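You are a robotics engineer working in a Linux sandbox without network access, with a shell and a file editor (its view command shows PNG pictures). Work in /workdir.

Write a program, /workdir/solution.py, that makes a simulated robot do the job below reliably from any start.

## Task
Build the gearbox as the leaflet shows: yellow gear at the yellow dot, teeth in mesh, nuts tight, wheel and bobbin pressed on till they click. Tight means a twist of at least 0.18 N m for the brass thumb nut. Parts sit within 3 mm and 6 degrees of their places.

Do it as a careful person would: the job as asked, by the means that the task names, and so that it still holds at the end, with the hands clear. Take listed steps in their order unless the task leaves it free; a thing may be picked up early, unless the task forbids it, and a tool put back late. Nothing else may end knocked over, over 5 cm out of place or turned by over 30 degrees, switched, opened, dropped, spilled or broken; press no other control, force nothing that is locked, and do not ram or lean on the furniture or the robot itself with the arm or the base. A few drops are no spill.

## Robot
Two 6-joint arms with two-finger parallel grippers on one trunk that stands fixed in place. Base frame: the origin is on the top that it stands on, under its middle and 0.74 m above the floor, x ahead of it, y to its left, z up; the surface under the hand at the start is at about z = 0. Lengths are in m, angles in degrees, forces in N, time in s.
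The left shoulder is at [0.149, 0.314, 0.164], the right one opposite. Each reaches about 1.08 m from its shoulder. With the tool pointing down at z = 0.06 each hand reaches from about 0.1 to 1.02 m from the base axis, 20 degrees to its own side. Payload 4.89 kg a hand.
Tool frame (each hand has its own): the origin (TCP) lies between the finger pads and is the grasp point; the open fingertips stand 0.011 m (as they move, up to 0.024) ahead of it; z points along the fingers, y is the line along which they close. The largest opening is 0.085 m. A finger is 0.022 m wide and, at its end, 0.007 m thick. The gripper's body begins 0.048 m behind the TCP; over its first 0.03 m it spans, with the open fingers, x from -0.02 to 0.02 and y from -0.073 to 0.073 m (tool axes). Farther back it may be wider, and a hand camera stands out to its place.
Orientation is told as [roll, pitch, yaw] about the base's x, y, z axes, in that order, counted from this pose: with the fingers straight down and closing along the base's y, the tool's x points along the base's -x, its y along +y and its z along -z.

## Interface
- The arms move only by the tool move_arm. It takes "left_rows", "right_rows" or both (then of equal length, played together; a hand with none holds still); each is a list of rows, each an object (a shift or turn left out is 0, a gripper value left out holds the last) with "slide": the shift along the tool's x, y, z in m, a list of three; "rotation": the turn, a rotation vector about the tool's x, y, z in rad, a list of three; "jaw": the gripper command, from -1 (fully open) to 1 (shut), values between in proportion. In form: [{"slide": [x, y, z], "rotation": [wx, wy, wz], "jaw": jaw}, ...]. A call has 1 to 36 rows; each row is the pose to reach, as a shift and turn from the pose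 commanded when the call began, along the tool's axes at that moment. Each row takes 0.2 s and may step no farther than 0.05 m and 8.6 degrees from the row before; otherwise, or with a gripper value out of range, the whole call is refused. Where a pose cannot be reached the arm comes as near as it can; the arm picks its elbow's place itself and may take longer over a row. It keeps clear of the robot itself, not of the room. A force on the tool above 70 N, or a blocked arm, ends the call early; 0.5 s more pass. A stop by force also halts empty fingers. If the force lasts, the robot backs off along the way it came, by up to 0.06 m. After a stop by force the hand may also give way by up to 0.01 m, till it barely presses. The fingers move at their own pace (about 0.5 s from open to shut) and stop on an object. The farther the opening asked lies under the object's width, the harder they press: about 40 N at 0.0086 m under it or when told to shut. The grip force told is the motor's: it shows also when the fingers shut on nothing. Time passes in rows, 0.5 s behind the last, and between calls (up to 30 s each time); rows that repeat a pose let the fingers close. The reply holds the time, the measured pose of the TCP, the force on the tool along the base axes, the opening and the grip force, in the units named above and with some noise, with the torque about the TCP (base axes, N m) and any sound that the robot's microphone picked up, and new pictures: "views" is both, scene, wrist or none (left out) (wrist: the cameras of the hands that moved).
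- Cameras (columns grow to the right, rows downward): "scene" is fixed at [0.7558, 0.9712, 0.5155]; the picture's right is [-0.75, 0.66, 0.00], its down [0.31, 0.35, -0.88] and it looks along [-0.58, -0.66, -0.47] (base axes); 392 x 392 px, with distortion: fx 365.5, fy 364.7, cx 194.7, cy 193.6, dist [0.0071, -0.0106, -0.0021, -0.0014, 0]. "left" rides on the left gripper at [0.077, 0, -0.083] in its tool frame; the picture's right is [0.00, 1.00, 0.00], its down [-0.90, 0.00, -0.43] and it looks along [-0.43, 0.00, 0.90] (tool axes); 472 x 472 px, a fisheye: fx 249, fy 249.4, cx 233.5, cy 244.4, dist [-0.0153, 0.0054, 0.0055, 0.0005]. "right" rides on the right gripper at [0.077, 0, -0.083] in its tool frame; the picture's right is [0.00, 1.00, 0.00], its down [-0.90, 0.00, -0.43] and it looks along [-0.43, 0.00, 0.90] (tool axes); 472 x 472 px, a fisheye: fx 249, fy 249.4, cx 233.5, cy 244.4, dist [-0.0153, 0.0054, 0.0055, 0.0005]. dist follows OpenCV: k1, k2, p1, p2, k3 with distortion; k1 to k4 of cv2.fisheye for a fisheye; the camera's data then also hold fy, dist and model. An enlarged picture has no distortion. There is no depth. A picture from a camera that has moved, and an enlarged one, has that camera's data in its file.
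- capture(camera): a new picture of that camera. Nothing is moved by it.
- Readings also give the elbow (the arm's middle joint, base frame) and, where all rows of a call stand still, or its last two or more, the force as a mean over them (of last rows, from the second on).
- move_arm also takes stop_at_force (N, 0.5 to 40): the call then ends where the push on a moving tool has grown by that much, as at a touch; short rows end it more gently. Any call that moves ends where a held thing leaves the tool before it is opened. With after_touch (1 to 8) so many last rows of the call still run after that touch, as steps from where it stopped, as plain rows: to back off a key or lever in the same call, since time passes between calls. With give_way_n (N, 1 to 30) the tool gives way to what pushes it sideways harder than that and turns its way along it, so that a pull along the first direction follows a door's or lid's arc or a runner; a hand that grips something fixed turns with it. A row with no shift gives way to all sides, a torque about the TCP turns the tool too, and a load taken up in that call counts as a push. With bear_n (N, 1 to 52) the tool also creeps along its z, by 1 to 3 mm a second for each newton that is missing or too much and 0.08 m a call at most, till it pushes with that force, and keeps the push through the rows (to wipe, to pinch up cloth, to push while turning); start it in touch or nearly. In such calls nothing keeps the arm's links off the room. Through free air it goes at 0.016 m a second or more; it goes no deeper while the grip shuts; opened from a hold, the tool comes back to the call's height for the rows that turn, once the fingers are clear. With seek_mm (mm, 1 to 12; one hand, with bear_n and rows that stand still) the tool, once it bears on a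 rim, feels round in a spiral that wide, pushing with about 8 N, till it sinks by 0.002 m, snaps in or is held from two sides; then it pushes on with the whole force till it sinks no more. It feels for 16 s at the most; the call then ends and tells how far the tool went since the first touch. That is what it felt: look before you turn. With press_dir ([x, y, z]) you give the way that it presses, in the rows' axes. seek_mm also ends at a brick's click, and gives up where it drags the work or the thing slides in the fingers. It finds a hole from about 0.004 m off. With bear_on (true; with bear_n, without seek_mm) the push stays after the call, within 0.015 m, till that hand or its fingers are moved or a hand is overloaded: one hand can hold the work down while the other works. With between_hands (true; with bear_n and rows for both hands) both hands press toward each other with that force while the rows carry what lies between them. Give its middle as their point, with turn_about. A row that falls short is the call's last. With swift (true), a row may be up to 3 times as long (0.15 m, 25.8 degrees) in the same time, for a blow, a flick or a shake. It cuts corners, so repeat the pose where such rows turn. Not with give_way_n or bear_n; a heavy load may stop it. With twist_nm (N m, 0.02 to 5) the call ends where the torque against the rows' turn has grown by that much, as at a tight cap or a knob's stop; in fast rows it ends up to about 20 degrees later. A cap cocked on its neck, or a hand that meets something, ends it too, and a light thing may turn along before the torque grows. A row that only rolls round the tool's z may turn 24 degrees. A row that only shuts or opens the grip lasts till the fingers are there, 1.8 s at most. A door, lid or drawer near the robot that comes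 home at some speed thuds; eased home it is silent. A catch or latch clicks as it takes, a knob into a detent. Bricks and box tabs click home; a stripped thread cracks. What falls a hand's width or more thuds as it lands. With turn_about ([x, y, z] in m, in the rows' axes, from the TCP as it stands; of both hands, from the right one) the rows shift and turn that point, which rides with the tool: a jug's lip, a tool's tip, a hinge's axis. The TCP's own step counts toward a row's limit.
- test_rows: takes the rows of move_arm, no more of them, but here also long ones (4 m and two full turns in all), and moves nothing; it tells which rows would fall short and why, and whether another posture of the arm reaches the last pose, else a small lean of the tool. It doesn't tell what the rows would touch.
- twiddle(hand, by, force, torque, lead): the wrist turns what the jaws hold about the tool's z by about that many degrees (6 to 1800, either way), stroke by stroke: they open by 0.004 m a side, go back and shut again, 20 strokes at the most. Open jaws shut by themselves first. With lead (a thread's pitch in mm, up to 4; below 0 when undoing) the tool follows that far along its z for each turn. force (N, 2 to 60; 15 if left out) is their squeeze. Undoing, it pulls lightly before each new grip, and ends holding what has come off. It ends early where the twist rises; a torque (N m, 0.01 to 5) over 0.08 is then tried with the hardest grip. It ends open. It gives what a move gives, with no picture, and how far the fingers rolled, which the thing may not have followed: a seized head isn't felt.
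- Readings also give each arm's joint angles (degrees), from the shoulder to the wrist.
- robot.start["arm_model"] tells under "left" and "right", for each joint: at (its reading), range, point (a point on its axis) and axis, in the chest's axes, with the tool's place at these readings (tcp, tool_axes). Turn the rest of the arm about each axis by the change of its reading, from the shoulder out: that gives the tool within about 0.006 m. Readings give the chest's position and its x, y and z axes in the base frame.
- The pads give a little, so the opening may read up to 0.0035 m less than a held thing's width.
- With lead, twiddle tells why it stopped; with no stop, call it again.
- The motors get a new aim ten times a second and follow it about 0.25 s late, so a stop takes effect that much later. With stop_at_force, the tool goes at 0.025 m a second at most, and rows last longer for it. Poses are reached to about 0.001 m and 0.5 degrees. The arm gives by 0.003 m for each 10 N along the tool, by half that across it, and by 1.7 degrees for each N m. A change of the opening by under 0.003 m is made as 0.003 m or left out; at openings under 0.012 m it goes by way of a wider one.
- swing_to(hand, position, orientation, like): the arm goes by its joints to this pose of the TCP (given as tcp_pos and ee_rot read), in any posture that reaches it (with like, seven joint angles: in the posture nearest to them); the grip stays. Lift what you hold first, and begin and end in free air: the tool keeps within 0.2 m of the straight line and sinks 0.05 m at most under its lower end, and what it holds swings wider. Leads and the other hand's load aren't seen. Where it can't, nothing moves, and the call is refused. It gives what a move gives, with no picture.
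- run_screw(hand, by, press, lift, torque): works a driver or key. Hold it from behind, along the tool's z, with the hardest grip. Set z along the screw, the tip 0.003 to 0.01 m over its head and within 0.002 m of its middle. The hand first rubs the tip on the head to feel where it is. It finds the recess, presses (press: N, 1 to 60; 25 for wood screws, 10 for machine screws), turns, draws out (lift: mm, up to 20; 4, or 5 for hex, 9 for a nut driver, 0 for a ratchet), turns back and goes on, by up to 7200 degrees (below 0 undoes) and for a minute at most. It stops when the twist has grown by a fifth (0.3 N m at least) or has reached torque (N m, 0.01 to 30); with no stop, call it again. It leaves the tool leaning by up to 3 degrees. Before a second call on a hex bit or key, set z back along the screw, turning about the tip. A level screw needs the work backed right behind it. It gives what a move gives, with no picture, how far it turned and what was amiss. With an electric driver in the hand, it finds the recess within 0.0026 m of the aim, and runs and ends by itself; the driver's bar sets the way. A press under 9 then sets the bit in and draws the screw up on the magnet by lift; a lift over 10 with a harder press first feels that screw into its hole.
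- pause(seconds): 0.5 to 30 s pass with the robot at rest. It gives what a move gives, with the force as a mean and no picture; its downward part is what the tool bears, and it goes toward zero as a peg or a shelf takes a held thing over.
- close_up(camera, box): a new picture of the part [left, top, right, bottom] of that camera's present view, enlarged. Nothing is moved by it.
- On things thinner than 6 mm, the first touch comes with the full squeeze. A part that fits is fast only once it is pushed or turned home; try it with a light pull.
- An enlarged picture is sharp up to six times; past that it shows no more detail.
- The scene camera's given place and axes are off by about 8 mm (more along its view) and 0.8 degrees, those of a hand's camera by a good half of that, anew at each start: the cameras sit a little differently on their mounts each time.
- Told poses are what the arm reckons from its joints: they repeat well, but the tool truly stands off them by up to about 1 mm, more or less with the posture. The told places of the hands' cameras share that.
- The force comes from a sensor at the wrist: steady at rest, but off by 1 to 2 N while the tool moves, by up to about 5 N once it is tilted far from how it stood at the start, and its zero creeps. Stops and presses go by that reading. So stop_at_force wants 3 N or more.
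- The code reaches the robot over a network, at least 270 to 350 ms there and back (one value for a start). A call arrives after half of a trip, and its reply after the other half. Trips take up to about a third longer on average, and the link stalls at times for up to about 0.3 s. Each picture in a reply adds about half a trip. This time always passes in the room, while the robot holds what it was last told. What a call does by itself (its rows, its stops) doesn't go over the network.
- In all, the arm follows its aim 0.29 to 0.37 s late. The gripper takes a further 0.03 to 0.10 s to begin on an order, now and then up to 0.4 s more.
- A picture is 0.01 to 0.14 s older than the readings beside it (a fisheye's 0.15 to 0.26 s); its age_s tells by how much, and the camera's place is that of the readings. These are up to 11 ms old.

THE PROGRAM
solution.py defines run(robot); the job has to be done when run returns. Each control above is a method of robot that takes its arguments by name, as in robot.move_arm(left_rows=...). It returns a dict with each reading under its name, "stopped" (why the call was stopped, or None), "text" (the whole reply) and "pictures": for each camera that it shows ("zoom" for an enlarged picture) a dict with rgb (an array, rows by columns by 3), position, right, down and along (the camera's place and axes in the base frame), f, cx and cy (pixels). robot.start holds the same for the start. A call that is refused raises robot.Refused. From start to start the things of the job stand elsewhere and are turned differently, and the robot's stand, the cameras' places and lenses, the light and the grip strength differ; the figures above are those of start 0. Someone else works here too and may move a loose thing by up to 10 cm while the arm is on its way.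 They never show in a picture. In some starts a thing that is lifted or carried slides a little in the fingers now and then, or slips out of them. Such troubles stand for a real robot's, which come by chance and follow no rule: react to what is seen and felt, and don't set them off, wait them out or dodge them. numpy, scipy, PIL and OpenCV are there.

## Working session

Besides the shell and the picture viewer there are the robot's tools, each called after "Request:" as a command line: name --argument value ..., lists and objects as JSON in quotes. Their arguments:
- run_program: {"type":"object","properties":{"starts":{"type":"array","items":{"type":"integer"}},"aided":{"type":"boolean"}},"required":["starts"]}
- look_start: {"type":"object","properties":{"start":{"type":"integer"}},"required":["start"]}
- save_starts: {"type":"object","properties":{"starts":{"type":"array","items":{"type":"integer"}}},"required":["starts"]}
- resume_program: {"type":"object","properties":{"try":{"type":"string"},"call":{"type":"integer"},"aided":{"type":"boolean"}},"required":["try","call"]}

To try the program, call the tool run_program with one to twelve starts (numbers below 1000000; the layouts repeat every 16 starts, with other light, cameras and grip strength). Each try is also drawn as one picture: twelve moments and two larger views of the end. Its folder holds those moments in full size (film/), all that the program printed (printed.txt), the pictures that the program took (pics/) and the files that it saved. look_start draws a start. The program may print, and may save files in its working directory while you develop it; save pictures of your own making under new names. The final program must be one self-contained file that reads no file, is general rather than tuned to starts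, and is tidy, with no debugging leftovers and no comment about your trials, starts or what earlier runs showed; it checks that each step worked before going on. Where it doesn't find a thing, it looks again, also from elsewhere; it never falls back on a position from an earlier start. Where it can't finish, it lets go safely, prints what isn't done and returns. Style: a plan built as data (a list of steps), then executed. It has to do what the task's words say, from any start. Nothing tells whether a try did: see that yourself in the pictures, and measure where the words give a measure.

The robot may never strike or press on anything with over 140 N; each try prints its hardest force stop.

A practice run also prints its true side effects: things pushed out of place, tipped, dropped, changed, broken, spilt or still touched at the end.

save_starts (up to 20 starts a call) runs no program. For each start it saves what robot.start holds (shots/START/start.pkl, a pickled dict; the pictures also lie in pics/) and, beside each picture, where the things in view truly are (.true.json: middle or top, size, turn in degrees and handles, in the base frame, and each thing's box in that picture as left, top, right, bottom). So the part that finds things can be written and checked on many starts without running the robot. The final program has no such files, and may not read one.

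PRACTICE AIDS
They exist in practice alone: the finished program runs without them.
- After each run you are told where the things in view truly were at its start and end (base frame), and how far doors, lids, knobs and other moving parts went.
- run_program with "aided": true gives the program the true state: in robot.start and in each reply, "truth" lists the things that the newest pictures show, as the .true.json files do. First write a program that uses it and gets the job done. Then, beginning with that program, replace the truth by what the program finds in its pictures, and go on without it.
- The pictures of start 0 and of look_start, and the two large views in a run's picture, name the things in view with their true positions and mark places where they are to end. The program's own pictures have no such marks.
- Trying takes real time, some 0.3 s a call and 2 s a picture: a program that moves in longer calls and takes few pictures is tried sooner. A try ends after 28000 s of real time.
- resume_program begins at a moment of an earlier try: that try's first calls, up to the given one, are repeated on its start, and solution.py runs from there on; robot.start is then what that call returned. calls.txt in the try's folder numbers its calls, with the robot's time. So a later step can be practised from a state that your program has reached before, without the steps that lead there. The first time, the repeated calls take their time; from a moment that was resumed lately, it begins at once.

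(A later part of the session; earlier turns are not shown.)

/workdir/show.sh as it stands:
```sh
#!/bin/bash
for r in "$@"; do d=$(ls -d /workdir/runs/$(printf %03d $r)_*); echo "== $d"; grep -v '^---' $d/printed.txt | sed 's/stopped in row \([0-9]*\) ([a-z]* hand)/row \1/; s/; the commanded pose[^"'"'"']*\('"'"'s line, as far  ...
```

Request:
run_program --starts '[13,2,4]'

```text
start 13: the program ran to its end; ended at 330 s after 134 calls; force stops 0; side effects: none; picture: runs/017_start13/film.png
truly, at the start (base frame, m): steel axle middle [0.552, 0.417, 0.048], turned -135.0 degrees; steel axle middle [0.52, 0.385, 0.048], turned -135.0 degrees; steel axle middle [0.488, 0.354, 0.048], turned -135.0 degrees; small yellow gear middle [0.428, 0.4, 0.044], turned -135.0 degrees; blue double gear middle [0.259, 0.082, 0.027], turned -119.0 degrees; white spacer middle [0.1, 0.247, 0.009], turned -136.0 degrees; white spacer middle [0.423, 0.595, 0.006], turned -6.0 degrees; large red gear middle [0.112, 0.098, 0.038], turned -135.0 degrees; teal bridge bar middle [0.357, 0.223, 0.03], turned -135.0 degrees; brass thumb nut middle [0.382, 0.462, 0.022], turned -108.0 degrees; brass thumb nut middle [0.038, 0.212, 0.008], turned 39.0 degrees; black hand wheel middle [0.488, 0.46, 0.023], turned -135.0 degrees; green bobbin middle [0.166, 0.025, 0.029], turned -135.0 degrees; gearbox leaflet middle [0.528, 0.127, 0.133], turned -134.0 degrees; gearbox kit board middle [0.308, 0.272, 0.015], turned -135.0 degrees; gearbox base middle [0.283, 0.297, 0.052], turned -135.0 degrees
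truly, at the end (base frame, m): steel axle middle [0.552, 0.417, 0.048], turned -135.0 degrees; steel axle middle [0.52, 0.385, 0.048], turned -135.0 degrees; steel axle middle [0.488, 0.354, 0.048], turned -135.0 degrees; small yellow gear middle [0.428, 0.4, 0.044], turned -135.0 degrees; blue double gear middle [0.259, 0.082, 0.027], turned -119.0 degrees; white spacer middle [0.1, 0.247, 0.009], turned -136.0 degrees; white spacer middle [0.423, 0.595, 0.006], turned -6.0 degrees; large red gear middle [0.112, 0.098, 0.038], turned -135.0 degrees; teal bridge bar middle [0.357, 0.223, 0.03], turned -135.0 degrees; brass thumb nut middle [0.382, 0.462, 0.022], turned -108.0 degrees; brass thumb nut middle [0.038, 0.212, 0.008], turned 39.0 degrees; black hand wheel middle [0.488, 0.46, 0.023], turned -135.0 degrees; green bobbin middle [0.166, 0.025, 0.029], turned -135.0 degrees; gearbox base middle [0.283, 0.297, 0.052], turned -135.0 degrees; gearbox kit board middle [0.308, 0.272, 0.015], turned -135.0 degrees
 wheel -> black hand wheel [487.4 460.1  23.2] tilt 0 [0.63]
  [75] inspect [ 97. 249.] white spacer -> white spacer [100.2 247.5   8.8] tilt 89 [0.25, 0.72]
  [79] inspect [456. 429.] white spacer -> [0.0, 0.0]
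  [83] inspect [366. 422.] white spacer -> [0.11, 0.14]
  [87] inspect [519. 481.] white spacer -> [0.0, 0.28]
  [87] overview (-120, 0)
  [103] inspect [425. 469.] white spacer -> [0.05, 0.1]
  [107] inspect [ 35. 130.] white spacer -> [0.0, 0.3]
  [112] inspect [-98. 371.] white spacer -> [0.0, 0.0]
  [112] overview (-40, 180)
  [127] inspect [282. 209.] white spacer -> [0.06, 0.15]
Stopped: a move did not arrive (it fell short)
Not done: axle at the yellow dot, middle axle, far axle, spacer on the far axle, blue gear on the middle axle, red gear in mesh on the far axle, yellow gear in mesh at the yellow dot, spacer on the blue gear, bridge bar on the posts, nut tight at the yellow dot, far nut tight, bobbin clicked onto the red gear, hand wheel clicked onto the yellow gear
------------------------------------------------------------------------------------------------------------------------------------------------------------------------------------------------------------------------------------------------------------------------------------------------------------------------------------------------------------------------------------------------------------------------------------------------------------------------------------------------------------------------------------------------------------------------------------------------------------------------------------------------------------------------------------------------------------------------------------------------------------------------------------------------------------------------------------------------------------------------------------------------------------------------------------------------------------------------------------------------------------------------------------------------------------------------------------------------------------------------------------------------------------------------------------------------------------------------------------------------------------------------------------------------------------------------------------------------------------------------------------------------------------------------------------------------------------------------------------------------------------------------------------------------------------

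start 2: the program ran to its end; ended at 251 s after 92 calls; force stops 0; side effects: none; picture: runs/017_start2/film.png
truly, at the start (base frame, m): steel axle middle [0.149, -0.014, 0.048], turned -45.0 degrees; steel axle middle [0.18, -0.046, 0.048], turned -45.0 degrees; steel axle middle [0.212, -0.078, 0.048], turned -45.0 degrees; small yellow gear middle [0.166, -0.138, 0.044], turned -45.0 degrees; blue double gear middle [0.482, -0.318, 0.027], turned -18.0 degrees; white spacer middle [0.318, -0.45, 0.006], turned 69.0 degrees; white spacer middle [0.029, -0.145, 0.02], turned -171.0 degrees; large red gear middle [0.498, -0.518, 0.031], turned 58.0 degrees; teal bridge bar middle [0.343, -0.209, 0.03], turned -45.0 degrees; brass thumb nut middle [0.074, -0.209, 0.012], turned -165.0 degrees; brass thumb nut middle [0.363, -0.407, 0.022], turned -50.0 degrees; black hand wheel middle [0.106, -0.078, 0.023], turned -45.0 degrees; green bobbin middle [0.541, -0.399, 0.029], turned -45.0 degrees; gearbox leaflet middle [0.47, -0.063, 0.133], turned -41.0 degrees; gearbox base middle [0.269, -0.283, 0.052], turned -45.0 degrees; gearbox kit board middle [0.293, -0.258, 0.015], turned -45.0 degrees
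truly, at the end (base frame, m): steel axle middle [0.149, -0.014, 0.048], turned -45.0 degrees; steel axle middle [0.18, -0.046, 0.048], turned -45.0 degrees; steel axle middle [0.212, -0.078, 0.048], turned -45.0 degrees; small yellow gear middle [0.166, -0.138, 0.044], turned -45.0 degrees; blue double gear middle [0.482, -0.318, 0.027], turned -18.0 degrees; white spacer middle [0.318, -0.45, 0.006], turned 69.0 degrees; white spacer middle [0.029, -0.145, 0.02], turned -171.0 degrees; large red gear middle [0.498, -0.518, 0.031], turned 58.0 degrees; teal bridge bar middle [0.343, -0.209, 0.03], turned -45.0 degrees; brass thumb nut middle [0.074, -0.209, 0.012], turned -165.0 degrees; brass thumb nut middle [0.363, -0.407, 0.022], turned -50.0 degrees; black hand wheel middle [0.055, -0.104, 0.023], turned -45.0 degrees; green bobbin middle [0.541, -0.399, 0.029], turned -45.0 degrees; gearbox base middle [0.269, -0.283, 0.052], turned -45.0 degrees; gearbox kit board middle [0.293, -0.258, 0.015], turned -45.0 degrees; gearbox leaflet middle [0.47, -0.063, 0.133], turned -41.0 degrees
t [ 363.  -406.7   21.8] tilt 0 [0.69]
  [58] inspect [148. -14.] steel axle -> steel axle [148.7 -14.1  47.8] tilt 0 [0.52]
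  [62] inspect [180. -46.] steel axle -> steel axle [180.3 -46.2  47.8] tilt 0 [0.82]
  [66] inspect [212. -77.] steel axle -> steel axle [212.2 -77.5  47.8] tilt 0 [0.76]
  [70] inspect [105. -82.] black hand wheel -> [0.39, 0.29]
  [74] inspect [ 318. -451.] black hand wheel -> [0.0, 0.36]
  [80] inspect [103.  -1.] black hand wheel -> [0.28, 0.27]
  [85] inspect [99. 19.] white spacer -> [0.09, 0.13]
  [90] inspect [  59. -219.] white spacer -> [0.0, 0.16]
Stopped: there is no free way to where the hand is needed
Not done: axle at the yellow dot, middle axle, far axle, spacer on the far axle, blue gear on the middle axle, red gear in mesh on the far axle, yellow gear in mesh at the yellow dot, spacer on the blue gear, bridge bar on the posts, nut tight at the yellow dot, far nut tight, bobbin clicked onto the red gear, hand wheel clicked onto the yellow gear
------------------------------------------------------------------------------------------------------------------------------------------------------------------------------------------------------------------------------------------------------------------------------------------------------------------------------------------------------------------------------------------------------------------------------------------------------------------------------------------------------------------------------------------------------------------------------------------------------------------------------------------------------------------------------------------------------------------------------------------------------------------------------------------------------------------------------------------------------------------------------------------------------------------------------------------------------------------------------------------------------------------------------------------------------------------------------------------------------------------------------------------------------------------------------------------------------------------------------------------------------------------------------------------------------------------------------------------------------------------------------------------------------------------------------------------------------------------------------------------------------------------------------------------------------------

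start 4: the program ran to its end; ended at 612 s after 270 calls; force stops 0; side effects: none; picture: runs/017_start4/film.png
truly, at the start (base frame, m): steel axle middle [0.148, -0.014, 0.048], turned -45.0 degrees; steel axle middle [0.18, -0.046, 0.048], turned -45.0 degrees; steel axle middle [0.212, -0.078, 0.048], turned -45.0 degrees; small yellow gear middle [0.166, -0.138, 0.044], turned -45.0 degrees; blue double gear middle [0.488, -0.324, 0.027], turned -150.0 degrees; white spacer middle [0.297, -0.486, 0.006], turned -137.0 degrees; white spacer middle [0.018, -0.163, 0.009], turned 140.0 degrees; large red gear middle [0.468, -0.454, 0.038], turned -45.0 degrees; teal bridge bar middle [0.343, -0.209, 0.03], turned -45.0 degrees; brass thumb nut middle [0.037, -0.188, 0.012], turned -38.0 degrees; brass thumb nut middle [0.355, -0.454, 0.022], turned 20.0 degrees; black hand wheel middle [0.106, -0.078, 0.023], turned -45.0 degrees; green bobbin middle [0.541, -0.399, 0.029], turned -45.0 degrees; gearbox leaflet middle [0.487, -0.088, 0.133], turned -46.0 degrees; gearbox base middle [0.269, -0.283, 0.052], turned -45.0 degrees; gearbox kit board middle [0.293, -0.258, 0.015], turned -45.0 degrees
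truly, at the end (base frame, m): steel axle middle [0.295, -0.309, 0.048], turned -105.0 degrees; steel axle middle [0.263, -0.278, 0.048], turned -90.0 degrees; steel axle middle [0.231, -0.246, 0.048], turned -45.0 degrees; small yellow gear middle [0.231, -0.246, 0.06], turned -81.0 degrees; blue double gear middle [0.264, -0.278, 0.043], turned -153.0 degrees; white spacer middle [0.296, -0.309, 0.036], turned -108.0 degrees; white spacer middle [0.018, -0.163, 0.009], turned 140.0 degrees; large red gear middle [0.295, -0.309, 0.066], turned -27.0 degrees; teal bridge bar middle [0.343, -0.209, 0.03], turned -45.0 degrees; brass thumb nut middle [0.037, -0.188, 0.012], turned -38.0 degrees; brass thumb nut middle [0.355, -0.454, 0.022], turned 20.0 degrees; black hand wheel middle [0.106, -0.078, 0.023], turned -45.0 degrees; green bobbin middle [0.541, -0.399, 0.029], turned -45.0 degrees; gearbox base middle [0.269, -0.283, 0.052], turned -45.0 degrees
on the blue gear: the white spacer lies where the hand cannot take it
  [249] inspect [  18. -164.] white spacer -> white spacer [  17.4 -164.     9.3] tilt 89 [0.33, 0.75]
spacer on the blue gear: the white spacer lies where the hand cannot take it
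  [255] inspect [  17. -164.] white spacer -> white spacer [  17.3 -163.9    9.2] tilt 89 [0.35, 0.75]
spacer on the blue gear: the white spacer lies where the hand cannot take it
  [261] inspect [  17. -164.] white spacer -> white spacer [  17.4 -164.2    9.8] tilt 88 [0.35, 0.75]
spacer on the blue gear: the white spacer lies where the hand cannot take it
  [267] inspect [  17. -164.] white spacer -> white spacer [  17.2 -163.8    9.1] tilt 89 [0.34, 0.75]
spacer on the blue gear: the white spacer lies where the hand cannot take it
Stopped: gave up after 8 tries
Not done: spacer on the blue gear, bridge bar on the posts, nut tight at the yellow dot, far nut tight, bobbin clicked onto the red gear, hand wheel clicked onto the yellow gear
------------------------------------------------------------------------------------------------------------------------------------------------------------------------------------------------------------------------------------------------------------------------------------------------------------------------------------------------------------------------------------------------------------------------------------------------------------------------------------------------------------------------------------------------------------------------------------------------------------------------------------------------------------------------------------------------------------------------------------------------------------------------------------------------------------------------------------------------------------------------------------------------------------------------------------------------------------------------------------------------------------------------------------------------------------------------------------------------------------------------------------------------------------------------------------------------------------------------------------------------------------------------------------------------------------------------------------------------------------------------------------------------------------------------------------------------------------------------------------------------------------------------------------------------------------
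```

```bash
cd /workdir; ls -d runs/01[7-9]*; ls -l --time-style=full-iso runs/01[7-9]*/printed.txt; ./show.sh 17 | cut -c1-200
```

```text
runs/017_start13
runs/017_start2
runs/017_start4
-rw-r--r-- 1 agent agent 3610 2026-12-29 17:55:59.018233592 +0000 runs/017_start13/printed.txt
-rw-r--r-- 1 agent agent 3317 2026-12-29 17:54:57.118231330 +0000 runs/017_start2/printed.txt
-rw-r--r-- 1 agent agent 7020 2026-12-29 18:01:09.534244941 +0000 runs/017_start4/printed.txt
== /workdir/runs/017_start13
/workdir/runs/017_start2
/workdir/runs/017_start4
/workdir/runs/017_start4/printed.txt: [15] base [ 268.1 -283.3 30.3 0. 0. -44.8] mount [ 78.9 -2.6 -79.7 -20.3 -20.1 88.6]
/workdir/runs/017_start4/printed.txt: [15] overview (20, 90)
/workdir/runs/017_start4/printed.txt: [29] inspect [ 345. -208.] teal bridge bar -> teal bridge bar [ 342.3 -208.2 28.8] tilt 1 [0.69]
/workdir/runs/017_start4/printed.txt: [33] inspect [ 468. -453.] large red gear -> large red gear [ 467.7 -453.1 37.8] tilt 0 [0.65]
/workdir/runs/017_start4/printed.txt: [37] inspect [ 485. -326.] blue double gear -> blue double gear [ 487.1 -322.9 27.3] tilt 0 [0.63]
/workdir/runs/017_start4/printed.txt: [41] inspect [ 542. -396.] green bobbin -> green bobbin [ 540.6 -398.5 29.3] tilt 0 [0.74]
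/workdir/runs/017_start4/printed.txt: [46] inspect [ 166. -138.] small yellow gear -> small yellow gear [ 165.8 -138.2 43.8] tilt 0 [0.72, 0.25]
/workdir/runs/017_start4/printed.txt: [50] inspect [ 34. -192.] brass thumb nut -> brass thumb nut [ 36.7 -188.9 13.8] tilt 89 [0.31, 0.65]
/workdir/runs/017_start4/printed.txt: [54] inspect [ 355. -453.] brass thumb nut -> brass thumb nut [ 354.5 -453.5 22.3] tilt 0 [0.69]
/workdir/runs/017_start4/printed.txt: [58] inspect [147. -15.] steel axle -> [0.44, 0.37]
/workdir/runs/017_start4/printed.txt: [62] inspect [179. -47.] steel axle -> steel axle [179.2 -46.7 48.3] tilt 0 [0.6]
/workdir/runs/017_start4/printed.txt: [66] inspect [211. -78.] steel axle -> steel axle [211.2 -78.3 48.3] tilt 0 [0.66]
/workdir/runs/017_start4/printed.txt: [70] inspect [102. -80.] steel axle -> [0.16, 0.2]
/workdir/runs/017_start4/printed.txt: [74] inspect [ 17. -171.] steel axle -> [0.17, 0.3]
/workdir/runs/017_start4/printed.txt: [78] inspect [ 298. -485.] steel axle -> [0.19, 0.26]
/workdir/runs/017_start4/printed.txt: [82] inspect [ 50. -216.] steel axle -> [0.08, 0.13]
/workdir/runs/017_start4/printed.txt: [86] inspect [ 401. -397.] steel axle -> [0.12, 0.2]
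/workdir/runs/017_start4/printed.txt: [91] inspect [102. -80.] black hand wheel -> black hand wheel [105.3 -78.8 23.3] tilt 0 [0.72]
/workdir/runs/017_start4/printed.txt: [95] inspect [ 14. -171.] white spacer -> white spacer [ 17.1 -163.5 8.1] tilt 90 [0.33, 0.65]
/workdir/runs/017_start4/printed.txt: [99] inspect [ 49. -217.] white spacer -> [0.06, 0.2]
/workdir/runs/017_start4/printed.txt: [103] inspect [ 401. -397.] white spacer -> [0.0, 0.0]
/workdir/runs/017_start4/printed.txt: [107] inspect [ 432. -363.] white spacer -> [0.0, 0.0]
/workdir/runs/017_start4/printed.txt: [107] overview (-120, 0)
/workdir/runs/017_start4/printed.txt: [122] inspect [147. -15.] steel axle -> steel axle [147.5 -14.5 48.3] tilt 0 [0.63]
/workdir/runs/017_start4/printed.txt: [126] inspect [ 170. -319.] white spacer -> [0.02, 0.23]
/workdir/runs/017_start4/printed.txt: [130] inspect [ 6. -192.] white spacer -> [0.18, 0.26]
/workdir/runs/017_start4/printed.txt: [135] inspect [ 296. -487.] white spacer -> white spacer [ 296.6 -486.3 6.3] tilt 0 [0.84]
/workdir/runs/017_start4/printed.txt:axle at the yellow dot (snap 135, t 328)
/workdir/runs/017_start4/printed.txt: [141] picked steel axle slant 0 tool 0 middle [ 0.2 -0.1 31.9] gap 9.9
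/workdir/runs/017_start4/printed.txt: [143] in hand: shift [-0.3 -0.1 0.1] turn [ 0.9 -0.3 -0. ] [0.61]
/workdir/runs/017_start4/printed.txt: [145] lowered [-0.3 0.1 -0.2]
/workdir/runs/017_start4/printed.txt: [148] sight [-0. 0. -1.5] spin -0 support 0.76
/workdir/runs/017_start4/printed.txt:middle axle (snap 148, t 354)
/workdir/runs/017_start4/printed.txt: [154] picked steel axle slant 0 tool 0 middle [ 0.3 0.3 32.5] gap 9.9
/workdir/runs/017_start4/printed.txt: [156] in hand: shift [-0.6 -0.3 0.1] turn [ 0.7 -0.3 -0. ] [0.72]
/workdir/runs/017_start4/printed.txt: [158] lowered [ 0.3 -0.1 -0.3]
/workdir/runs/017_start4/printed.txt: [161] sight [ 0.2 0.3 -1.2] spin -0 support 0.79
/workdir/runs/017_start4/printed.txt:far axle (snap 161, t 378)
/workdir/runs/017_start4/printed.txt: [167] picked steel axle slant 0 tool 0 middle [-0.3 -0. 32.4] gap 9.9
/workdir/runs/017_start4/printed.txt: [169] in hand: shift [-0.5 0. 0.1] turn [ 0.6 -0.2 0. ] [0.7]
/workdir/runs/017_start4/printed.txt: [171] lowered [ 0. -0.3 -0.4]
/workdir/runs/017_start4/printed.txt: [174] sight [ 0.1 -0.3 -1. ] spin -0 support 0.79
/workdir/runs/017_start4/printed.txt:spacer on the far axle (snap 174, t 404)
/workdir/runs/017_start4/printed.txt: [180] picked white spacer slant 10 tool 10 middle [-5.7 -0.7 21.1] gap 17.6
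/workdir/runs/017_start4/printed.txt: [182] in hand: shift [0.1 0.7 0.2] turn [ 0. -0.8 -0. ] [0.68]
/workdir/runs/017_start4/printed.txt: [184] lowered [ 0.5 0.2 -0.3]
/workdir/runs/017_start4/printed.txt: [187] sight [0.3 0.2 1.5] spin 0 support 0.94
/workdir/runs/017_start4/printed.txt:blue gear on the middle axle (snap 187, t 433)
/workdir/runs/017_start4/printed.txt: [193] picked blue double gear slant 0 tool 0 middle [-0.4 -0.2 21.9] gap 33.6
/workdir/runs/017_start4/printed.txt: [195] in hand: shift [-0. 0.2 -0.2] turn [ 0. -1. 0.1] [0.55]
/workdir/runs/017_start4/printed.txt: [197] lowered [0.5 0.5 0.2]
/workdir/runs/017_start4/printed.txt: [200] sight [0.1 0.1 1.3] spin -0 support 0.58
/workdir/runs/017_start4/printed.txt:red gear in mesh on the far axle (snap 200, t 459)
/workdir/runs/017_start4/printed.txt: [206] picked large red gear slant 0 tool 0 middle [-0.1 -0.5 26.1] gap 17.9
/workdir/runs/017_start4/printed.txt: [208] in hand: shift [ 0. 0.6 -0.3] turn [-0.1 -0.8 0.1] [0.58]
/workdir/runs/017_start4/printed.txt: [210] lowered [-0.1 0.4 0.6]
/workdir/runs/017_start4/printed.txt: [213] sight [-0.4 0.3 1.2] spin -0 support 0.61
/workdir/runs/017_start4/printed.txt:yellow gear in mesh at the yellow dot (snap 213, t 485)
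/workdir/runs/017_start4/printed.txt: [219] picked small yellow gear slant 0 tool 0 middle [ 0.1 0. 29.2] gap 17.3
/workdir/runs/017_start4/printed.txt: [221] in hand: shift [-0.4 -0.2 -0.1] turn [ 0.3 -0.8 0.1] [0.62]
/workdir/runs/017_start4/printed.txt: [223] lowered [0.4 0. 0.3]
/workdir/runs/017_start4/printed.txt: [226] sight [-0.5 -0.2 0.3] spin 0 support 0.70
/workdir/runs/017_start4/printed.txt:spacer on the blue gear (snap 226, t 511)
/workdir/runs/017_start4/printed.txt:spacer on the blue gear: the white spacer lies where the hand cannot take it
/workdir/runs/017_start4/printed.txt: [231] inspect [ 17. -164.] white spacer -> white spacer [ 17.2 -163.9 9.5] tilt 89 [0.33, 0.71]
/workdir/runs/017_start4/printed.txt:spacer on the blue gear: the white spacer lies where the hand cannot take it
/workdir/runs/017_start4/printed.txt: [237] inspect [ 17. -164.] white spacer -> white spacer [ 17.4 -163.9 9.3] tilt 88 [0.35, 0.76]
/workdir/runs/017_start4/printed.txt:spacer on the blue gear: the white spacer lies where the hand cannot take it
/workdir/runs/017_start4/printed.txt: [243] inspect [ 17. -164.] white spacer -> white spacer [ 17.6 -164.1 10. ] tilt 88 [0.34, 0.77]
/workdir/runs/017_start4/printed.txt:spacer on the blue gear: the white spacer lies where the hand cannot take it
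/workdir/runs/017_start4/printed.txt: [249] inspect [ 18. -164.] white spacer -> white spacer [ 17.4 -164. 9.3] tilt 89 [0.33, 0.75]
/workdir/runs/017_start4/printed.txt:spacer on the blue gear: the white spacer lies where the hand cannot take it
/workdir/runs/017_start4/printed.txt: [255] inspect [ 17. -164.] white spacer -> white spacer [ 17.3 -163.9 9.2] tilt 89 [0.35, 0.75]
/workdir/runs/017_start4/printed.txt:spacer on the blue gear: the white spacer lies where the hand cannot take it
/workdir/runs/017_start4/printed.txt: [261] inspect [ 17. -164.] white spacer -> white spacer [ 17.4 -164.2 9.8] tilt 88 [0.35, 0.75]
/workdir/runs/017_start4/printed.txt:spacer on the blue gear: the white spacer lies where the hand cannot take it
/workdir/runs/017_start4/printed.txt: [267] inspect [ 17. -164.] white spacer -> white spacer [ 17.2 -163.8 9.1] tilt 89 [0.34, 0.75]
/workdir/runs/017_start4/printed.txt:spacer on the blue gear: the white spacer lies where the hand cannot take it
/workdir/runs/017_start4/printed.txt:Stopped: gave up after 8 tries
/workdir/runs/017_start4/printed.txt:Not done: spacer on the blue gear, bridge bar on the posts, nut tight at the yellow dot, far nut tight, bobbin clicked onto the red gear, hand wheel clicked onto tgrep: /workdir/runs/017_start13: Is a directory
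grep: /workdir/runs/017_start2: Is a directory
```

```bash
cd /workdir && ls && ls runs | tail -20 && wc -l src/*.py && cat build.sh show.sh dev/lib.py
```

```text
__pycache__
build.sh
dev
lay.py
montage.py
pics
runs
shots
show.sh
solution.py
src
start0
002_start8
003_start13
004_start13
005_start13
006_start13
007_start13
008_start8
009_start8
010_start8
011_start8
012_start8
013_start8
014_start8
015_start8
016_start8
017_start13
017_start2
017_start4
  247 src/a_geometry.py
  135 src/b_kit.py
  261 src/c_vision.py
  316 src/d_arm.py
  121 src/e_find.py
   58 src/f_grip.py
  458 src/g_job.py
 1596 total
#!/bin/bash
# build.sh -> the final program;  build.sh x1 [run call] -> with dev/debug.py and dev/x1.py (and the state of a snapshot)
cd /workdir
if [ -z "$1" ]; then cat src/*.py > solution.py; else cat src/*.py dev/debug.py dev/$1.py > solution.py; fi
if [ -n "$2" ]; then python3 - <<P >> solution.py
import pickle,glob,json
f=glob.glob('runs/%03d_*'%$2)[0];s=pickle.load(open(f+'/snaps.pkl','rb'))[$3]
print('STATE =',s)
P
fi
python3 -m py_compile solution.py && wc -l solution.py
#!/bin/bash
for r in "$@"; do d=$(ls -d /workdir/runs/$(printf %03d $r)_*); echo "== $d"; grep -v '^---' $d/printed.txt | sed 's/stopped in row \([0-9]*\) ([a-z]* hand)/row \1/; s/; the commanded pose[^"'"'"']*\('"'"'s line, as far along as the tool got\)\?//; s/the force on the tool changed by as much as was asked/force/; s/  */ /g' | cut -c1-330; done
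import sys,time,pickle,json,glob
exec(''.join(open(f).read() for f in sorted(glob.glob('/workdir/src/*.py'))))
from montage import montage
np.set_printoptions(suppress=True,linewidth=200,precision=2)
P={s.part.name:s.part for s in PLAN}
def six(T): return np.r_[T[:3, 3], Rotation.from_matrix(T[:3, :3]).as_rotvec(degrees=True)]
def load(run):
    d=pickle.load(open(glob.glob(f'/workdir/runs/{int(run):03d}_*/log.pkl')[0],'rb'));cam=Camera(d['log'][0]['pic'],d['log'][0]['tool']);cam.mount=d['mount']
    if 'gains' in d: cam.gains=d['gains']
    for e in d['log']: e['view']=View(e['pic'],cam,e['tool'],e['gap'])
    d['cam']=cam;return d
def bgr(view): return np.ascontiguousarray(view.rgb[:,:,::-1].astype('u1'))
def draw(view,shape,T,others=(),im=None,col=(255,0,255)):
    im=bgr(view) if im is None else im
    P,uv,n=view.edges(shape,T,others)
    for (u,v),(a,b) in zip(uv,n): cv2.line(im,(int((u-b*1.2)*16),int((v+a*1.2)*16)),(int((u+b*1.2)*16),int((v-a*1.2)*16)),col,1,cv2.LINE_AA,4)
    return im
```

```bash
cd /workdir && cat src/a_geometry.py src/b_kit.py
```

```text
"""Builds the gearbox kit as its leaflet shows.

The job is the list PLAN; class Job carries it out with the arm that stands nearest to the kit.
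Parts are found in the hand camera's pictures by their colours and measured by fitting their
outlines. Lengths are in mm, angles in degrees, forces in N; poses are 4 x 4 matrices.
"""
import contextlib
import itertools
from collections import namedtuple

import cv2
import numpy as np
from scipy.spatial.transform import Rotation


class Trouble(Exception):
    """Something did not go as planned; the message says what."""


# ------------------------------------------------------------------------------------ geometry

UP = np.array([0.0, 0.0, 1.0])
FINGERS_DOWN = np.diag([-1.0, 1.0, -1.0])


def turn(axes, degrees):
    return Rotation.from_euler(axes, degrees, degrees=True).as_matrix()


def pose(position=(0, 0, 0), rotation=np.eye(3)):
    position, rotation = np.asarray(position, float), np.asarray(rotation)
    frame = np.zeros(np.broadcast_shapes(position.shape[:-1], rotation.shape[:-2]) + (4, 4))
    frame[..., :3, :3], frame[..., :3, 3], frame[..., 3, 3] = rotation, position, 1
    return frame


def nudge(six):
    """The pose made of a shift and a rotation vector."""
    return pose(six[:3], Rotation.from_rotvec(six[3:], degrees=True).as_matrix())


def part_way(start, end, share):
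    """The pose that lies this share of the straight way from one pose to another."""
    step = inverse(start) @ end
    return start @ nudge(share * np.r_[step[:3, 3], Rotation.from_matrix(step[:3, :3]).as_rotvec(degrees=True)])


def inverse(frame):
    return np.linalg.inv(frame)


def carry(frame, points):
    """Points given in a frame, as the frame's parent sees them."""
    return np.asarray(points, float) @ frame[:3, :3].T + frame[:3, 3]


def carry_each(frames, points):
    return np.einsum('nij,kj->nki', frames[:, :3, :3], points) + frames[:, None, :3, 3]


def spun(degrees, axis='z'):
    """Poses turned about one axis by each of these angles."""
    return pose(rotation=turn(axis, np.reshape(degrees, (-1, 1))).reshape(np.shape(degrees) + (3, 3)))


def combined(*choices):
    """Every product of one pose from each of the arrays."""
    frames = np.eye(4)[None]
    for choice in choices:
        frames = (frames[:, None] @ choice.reshape(1, -1, 4, 4)).reshape(-1, 4, 4)
    return frames


def raised(frame, height):
    return pose(np.multiply.outer(height, UP)) @ frame


def backed(tool, distance):
    return tool @ pose(-distance * UP)


def facings(yaws, pitches=0):
    """The tool with its fingers down, at each yaw and pitch; a pitch over 0 lifts the camera's side."""
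    return combined(spun(yaws), pose(rotation=FINGERS_DOWN), spun(pitches, 'y'))


def lean_of(axis):
    """The shortest turn that takes the upright to this direction."""
    return Rotation.from_rotvec(unit(np.cross(UP, axis) + [1e-9, 0, 0]) * between(UP, axis), degrees=True)


def dot(a, b):
    return (a * b).sum(-1)


def length(vector):
    return np.linalg.norm(vector, axis=-1)


def unit(vector):
    return vector / np.maximum(length(vector), 1e-9)[..., None]


def wrap(degrees):
    return (degrees + 180) % 360 - 180


def heading(vector):
    return np.degrees(np.arctan2(vector[..., 1], vector[..., 0]))


def compass(degrees):
    angle = np.radians(degrees)
    return np.stack([np.cos(angle), np.sin(angle), 0 * angle], -1)


def between(a, b):
    return np.degrees(np.arccos(np.clip(dot(unit(a), unit(b)), -1, 1)))


def tilt_of(frame):
    return between(frame[..., :3, 2], UP)


def apart(a, b):
    """How far two poses lie apart: (distance, angle)."""
    cosine = (dot(a[..., :3, :3], b[..., :3, :3]).sum(-1) - 1) / 2
    return length(a[..., :3, 3] - b[..., :3, 3]), np.degrees(np.arccos(np.clip(cosine, -1, 1)))


def off_line(points, start, end):
    """How far points lie from the stretch between start and end."""
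    share = np.clip(dot(points - start, end - start) / dot(end - start, end - start), 0, 1)
    return length(points - start - share[..., None] * (end - start))


def grid(xs, ys, z=0.0):
    x, y = np.meshgrid(xs, ys)
    return np.stack([x, y, np.full(x.shape, float(z))], -1)


# -------------------------------------------------------------------------------------- shapes

def circle(radius):
    count = int(np.clip(4 * radius, 16, 48))
    return radius * compass(np.arange(count) * 360 / count)[:, :2]


def oblong(half_x, half_y):
    return np.array([[half_x, half_y], [-half_x, half_y], [-half_x, -half_y], [half_x, -half_y]], float)


def toothed(count, first, flank):
    """A gear's outline with a tooth at the angle `first`; flank lists a tooth's (radius, half width)."""
    tooth = np.array([(r, -w) for r, w in flank] + list(flank[::-1]))
    return np.vstack([tooth @ turn('z', first + 360 * k / count)[:2, :2].T for k in range(count)])


def rim(corners, z, at=(0, 0)):
    """Points along a level polygon, and its direction at each of them."""
    points, ways = [], []
    for a, b in zip(corners, np.roll(corners, -1, 0)):
        count = int(np.ceil(length(b - a) / 3))
        points += [[*(at + a + (b - a) * (k + 0.5) / count), z] for k in range(count)]
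        ways += [[*unit(b - a), 0]] * count
    return np.array(points), np.array(ways)


class Prism:
    """An upright prism whose outline runs anticlockwise round the point `at`."""

    def __init__(self, corners, low, high, at=(0, 0)):
        self.corners = corners[np.argsort(heading(corners))]
        self.low, self.high, self.at = low, high, np.array(at, float)
        self.radius = length(corners).max()
        self.angles = heading(self.corners)
        self.normals = unit(np.roll(self.corners, -1, 0) - self.corners)[:, ::-1] * [1, -1]
        self.offsets = dot(self.normals, self.corners)
        self.box = np.array([[*(self.at + corners.min(0)), low], [*(self.at + corners.max(0)), high]])
        self.vertices = np.vstack([np.c_[self.corners + self.at, np.full(len(corners), z)] for z in (low, high)])

    def distance(self, points):
        """How far points lie outside the prism; teeth count as a full round."""
        beyond = np.abs(points - self.box.mean(0)) - (self.box[1] - self.box[0]) / 2
        if len(self.corners) > 4:
            beyond = np.stack([length(points[..., :2] - self.at) - self.radius, beyond[..., 2]], -1)
        return length(np.maximum(beyond, 0)) + np.minimum(beyond.max(-1), 0)

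    def flanks(self, eye):
        """Points on the upright lines where the side turns away from the eye."""
        seen = self.normals @ (eye[:2] - self.at) > self.offsets
        corners = self.corners[seen != np.roll(seen, 1)] + self.at
        count = int((self.high - self.low) / 2.5)
        heights = self.low + (np.arange(count) + 0.5) * (self.high - self.low) / max(count, 1)
        return np.c_[np.repeat(corners, count, 0), np.tile(heights, len(corners))]

    def hides(self, points, eye):
        """Which points the prism hides from the eye."""
        way = unit(eye - points) + 1e-9
        crossings = (self.box[:, None] + [[[0.1]], [[-0.1]]] - points) / way
        enter = np.maximum(crossings.min(0).max(1), 1.2)
        leave = np.minimum(crossings.max(0).min(1), length(eye - points))
        hidden = enter < leave
        steps = enter[hidden, None] + (leave - enter)[hidden, None] * np.linspace(0.02, 0.98, 9)
        probes = points[hidden, None, :2] + steps[..., None] * way[hidden, None, :2] - self.at
        side = np.searchsorted(self.angles, heading(probes)) - 1
        hidden[hidden] = (dot(probes, self.normals[side]) < self.offsets[side] - 0.1).any(1)
        return hidden


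class Shape:
    """A body made of prisms, with round marks (x, y, z, radius) such as the mouths of holes."""

    def __init__(self, prisms, marks=()):
        self.prisms = prisms
        rims = [rim(p.corners, z, p.at) for p in prisms for z in (p.low, p.high)]
        rims += [rim(circle(radius), z, np.array([x, y])) for x, y, z, radius in marks]
        self.points, self.ways = (np.vstack(column) for column in zip(*rims))
        self.vertices = np.vstack([p.vertices for p in prisms])

    def distance(self, points):
        return np.min([prism.distance(points) for prism in self.prisms], 0)

    def hides(self, points, eye):
        return np.any([prism.hides(points, eye) for prism in self.prisms], 0)

    def edges(self, eye, most):
        """The edges that the eye sees: so many points on them at most, and their directions there."""
        flanks = np.vstack([prism.flanks(eye) for prism in self.prisms])
        points = np.vstack([self.points, flanks])
        ways = np.vstack([self.ways, np.tile(UP, (len(flanks), 1))])
        chosen = np.arange(len(points)) * 0.618034 % 1 < most / len(points)
        points, ways = points[chosen], ways[chosen]
        seen = ~self.hides(points, eye) & (length(np.cross(ways, unit(eye - points))) > 0.25)
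        return points[seen], ways[seen]


def drum(radius, low, high, at=(0, 0)):
    return Prism(circle(radius), low, high, at)


def block(half_x, half_y, low, high, at=(0, 0)):
    return Prism(oblong(half_x, half_y), low, high, at)


# A shape at a pose.
Thing = namedtuple('Thing', 'shape pose')

# ------------------------------------------------------------------------------------- the kit

BOARD_HALF = (310, 110)
BOARD_TOP = 14
PLATE_TOP = 30
BASE_ON_BOARD = (0, -35)
RACK_ON_BOARD = (-230, 70)
RACK_HOLES = [(x, 70, 0) for x in (-275, -230, -185)]
BAR_ON_BOARD = (0, 70)
BOARD = Shape([block(*BOARD_HALF, -20, BOARD_TOP), block(60, 14, 0, 30, RACK_ON_BOARD)])
LEVELS = (0, BOARD_TOP, 18, 26, PLATE_TOP)  # table, board, floor of the rack, rest of the bar, plate
LEAFLET = Shape([block(350, 70, -80, 310, (0, 70))])  # the room in which it may stand, leaning back
LEAFLET_ON_BOARD = pose((0, 120, 0), turn('x', -29))

# The gearbox's frame: the origin lies in the middle of the plate's top, the yellow dot toward -x.
INPUT, MIDDLE, OUTPUT = -52.5, -7.5, 37.5
STUDS = (-100, 100)
DOT = (-78, -25.9, 0)
BASE = Shape([block(114, 38, -16, 0)] + [drum(9, 0, 38.5, (x, 0)) for x in STUDS]
             + [drum(3, 38.5, 59.5, (x, 0)) for x in STUDS],
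             [(x, 0, -0.5, 5.15) for x in (INPUT, MIDDLE, OUTPUT)] + [(*DOT, 5.05)])

BIG_WHEEL = toothed(20, 9, [(26.2, 2.3), (29.5, 2.1), (32.3, 1.0)])
PINION = toothed(10, 0, [(11.3, 2.0), (14.5, 2.3), (17.4, 0.8)])


class Part(Shape):
    """A kind of part. Its frame has the origin in the middle of its foot and z along its axis.

    band    where the fingers may take it: width, lowest and highest point
    tips    the height of the fingertips in the straight grip from above
    rights  the lean from which it sinks back onto its foot by itself
    slant   the largest angle between its axis and the fingers with which it is fitted
    period  the least turn about the axis that leaves it as it was; 0 if it is round
    even    whether either end may be its foot
    lies    whether it can be laid on its side, with its axis level
    """

    def __init__(self, name, colour, height, prisms, marks, band, tips, rights,
                 slant=30, period=0, even=False, lies=False):
        super().__init__(prisms, marks)
        self.name, self.colour, self.height, self.band, self.tips = name, colour, height, band, tips
        self.rights, self.slant, self.period, self.even, self.lies = rights, slant, period, even, lies
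        self.width = band[0]
        self.middle = height / 2 * UP
        self.extent = length(self.vertices - self.middle).max()


def bore(*heights, radius=5.2):
    return [(0, 0, z, radius) for z in heights]


AXLE = Part('steel axle', 'steel', 60, [drum(5, 0.7, 59.3)], [],
            band=(10, 34, 60), tips=38, rights=0, slant=62, even=True, lies=True)
SPACER = Part('white spacer', 'white', 12, [drum(9, 0.3, 11.7)], bore(0.7, 11.3),
              band=(18, 0, 12), tips=2.5, rights=25, even=True)
BLUE = Part('blue double gear', 'blue', 26,
            [Prism(BIG_WHEEL, 0.7, 9.7), Prism(PINION, 9.7, 23), drum(8.2, 23, 25.7)], bore(0.8, 25.4),
            band=(34, 11, 24), tips=12.5, rights=15, period=36)
RED = Part('large red gear', 'red', 47, [Prism(BIG_WHEEL, 0.5, 9.5), drum(9, 9.5, 46.2)], bore(0.8, 46.2),
           band=(18, 23, 47), tips=25, rights=15, period=18)
YELLOW = Part('small yellow gear', 'yellow', 59, [Prism(PINION, 0.5, 9.5), drum(9, 9.5, 58.3)], bore(0.8, 58.2),
              band=(18, 33, 59), tips=35, rights=5, period=36)
BAR = Part('teal bridge bar', 'teal', 8, [block(114, 16, 0, 8)],
           [(x, 0, 7, radius) for x, radius in
            ((STUDS[0], 3.5), (INPUT, 9.3), (MIDDLE, 5.3), (OUTPUT, 9.3), (STUDS[1], 3.5))],
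           band=(32, 0, 8), tips=-3, rights=3, period=360)
NUT = Part('brass thumb nut', 'yellow', 16, [drum(7.5, 0.5, 5), drum(13.1, 5.5, 15.3)], bore(0.7, 15.3, radius=3.3),
           band=(26, 5, 16), tips=4, rights=10, slant=3, lies=True)
WHEEL = Part('black hand wheel', 'black', 18, [drum(17.1, 0.3, 17.2)], bore(0.8, radius=9.2),
             band=(34, 0, 18), tips=3, rights=20, lies=True)
BOBBIN = Part('green bobbin', 'green', 30, [drum(19, 0.3, 2.6), drum(13, 2.6, 27.4), drum(19, 27.4, 29.6)],
              bore(0.8, radius=9.2), band=(38, 0, 30), tips=1.5, rights=15, lies=True)

# One step fits one part at x in the gearbox's frame. Its foot first meets the gearbox at the height
# `mouth` and slides down to `rest`; the method of Job named in `finish` takes it on to `seat`.
Step = namedtuple('Step', 'label part x mouth rest seat finish')

PLAN = [
    Step('axle at the yellow dot', AXLE, INPUT, 0, -12, -12, None),
    Step('middle axle', AXLE, MIDDLE, 0, -12, -12, None),
    Step('far axle', AXLE, OUTPUT, 0, -12, -12, None),
    Step('spacer on the far axle', SPACER, OUTPUT, 48, 0, 0, None),
    Step('blue gear on the middle axle', BLUE, MIDDLE, 48, 0, 0, None),
    Step('red gear in mesh on the far axle', RED, OUTPUT, 48, 12, 12, None),
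    Step('yellow gear in mesh at the yellow dot', YELLOW, INPUT, 48, 0, 0, None),
    Step('spacer on the blue gear', SPACER, MIDDLE, 48, 26, 26, None),
    Step('bridge bar on the posts', BAR, 0, 60, 38.7, 38.7, None),
    Step('nut tight at the yellow dot', NUT, STUDS[0], 60, 52.7, 47, 'tighten'),
    Step('far nut tight', NUT, STUDS[1], 60, 52.7, 47, 'tighten'),
    Step('bobbin clicked onto the red gear', BOBBIN, OUTPUT, 59, 50.2, 49, 'press_home'),
    Step('hand wheel clicked onto the yellow gear', WHEEL, INPUT, 59, 50.2, 49, 'press_home'),
]
PARTS = list(dict.fromkeys(step.part for step in PLAN))
TIGHT = 0.18  # N m


def middle_of(thing):
    return carry(thing.pose, thing.shape.middle)


# ------------------------------------------------------------------------------------ the hand

PAD_HALF_WIDTH = 11
PAD_LENGTH = 36
PITCHES = np.arange(-60, 71, 5)


def tip_reach(gap):
    """How far the fingertips stand ahead of the TCP at an opening."""
    return np.interp(gap, [0, 17, 30, 42.5, 55, 68.4, 85], [24, 24.2, 23.6, 22.1, 20, 16.7, 10.8])


def hand_shape(gap):
    """What the hand's camera sees of the hand, in the tool's frame."""
    tip = tip_reach(gap)
    prisms = [block(21, 40, -80, -46)]
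    for side in (-1, 1):
        prisms.append(block(12, 7.5, tip - 40, tip + 1.5, (0, side * (gap / 2 + 7.5))))
        prisms.append(block(20, 30, -80, tip - 38, (0, side * (gap / 2 + 31))))
    return Shape(prisms)


def hand_balls(gap):
    """The hand as balls (x, y, z, radius) in the tool's frame, with a margin on all but the fingers."""
    tip, half = tip_reach(gap), gap / 2
    balls = [(0, 0, -115, 43), (0, 0, -150, 43), (0, 0, -195, 46), (80, 0, -93, 28), (55, 0, -108, 14)]
    for side in (-1, 1):
        for back, thick in ((0, 7), (7, 13.5), (19, 13.5), (31, 13.5)):
            balls += [(x * PAD_HALF_WIDTH, side * (half + y), tip - back, 0) for x in (-1, 0, 1) for y in (0, thick)]
        balls += [(x, side * (half + y), tip - 48, 14) for x in (-5, 5) for y in (4, 19)]
        balls += [(0, side * (half / 2 + 39), tip / 2 - 60, 18), (0, side * 60, -72, 18),
                  (0, side * 15, -68, 24), (-57, side * 15, -78, 5), (-57, side * 15, -122, 5)]
    return np.array(balls, float)
```

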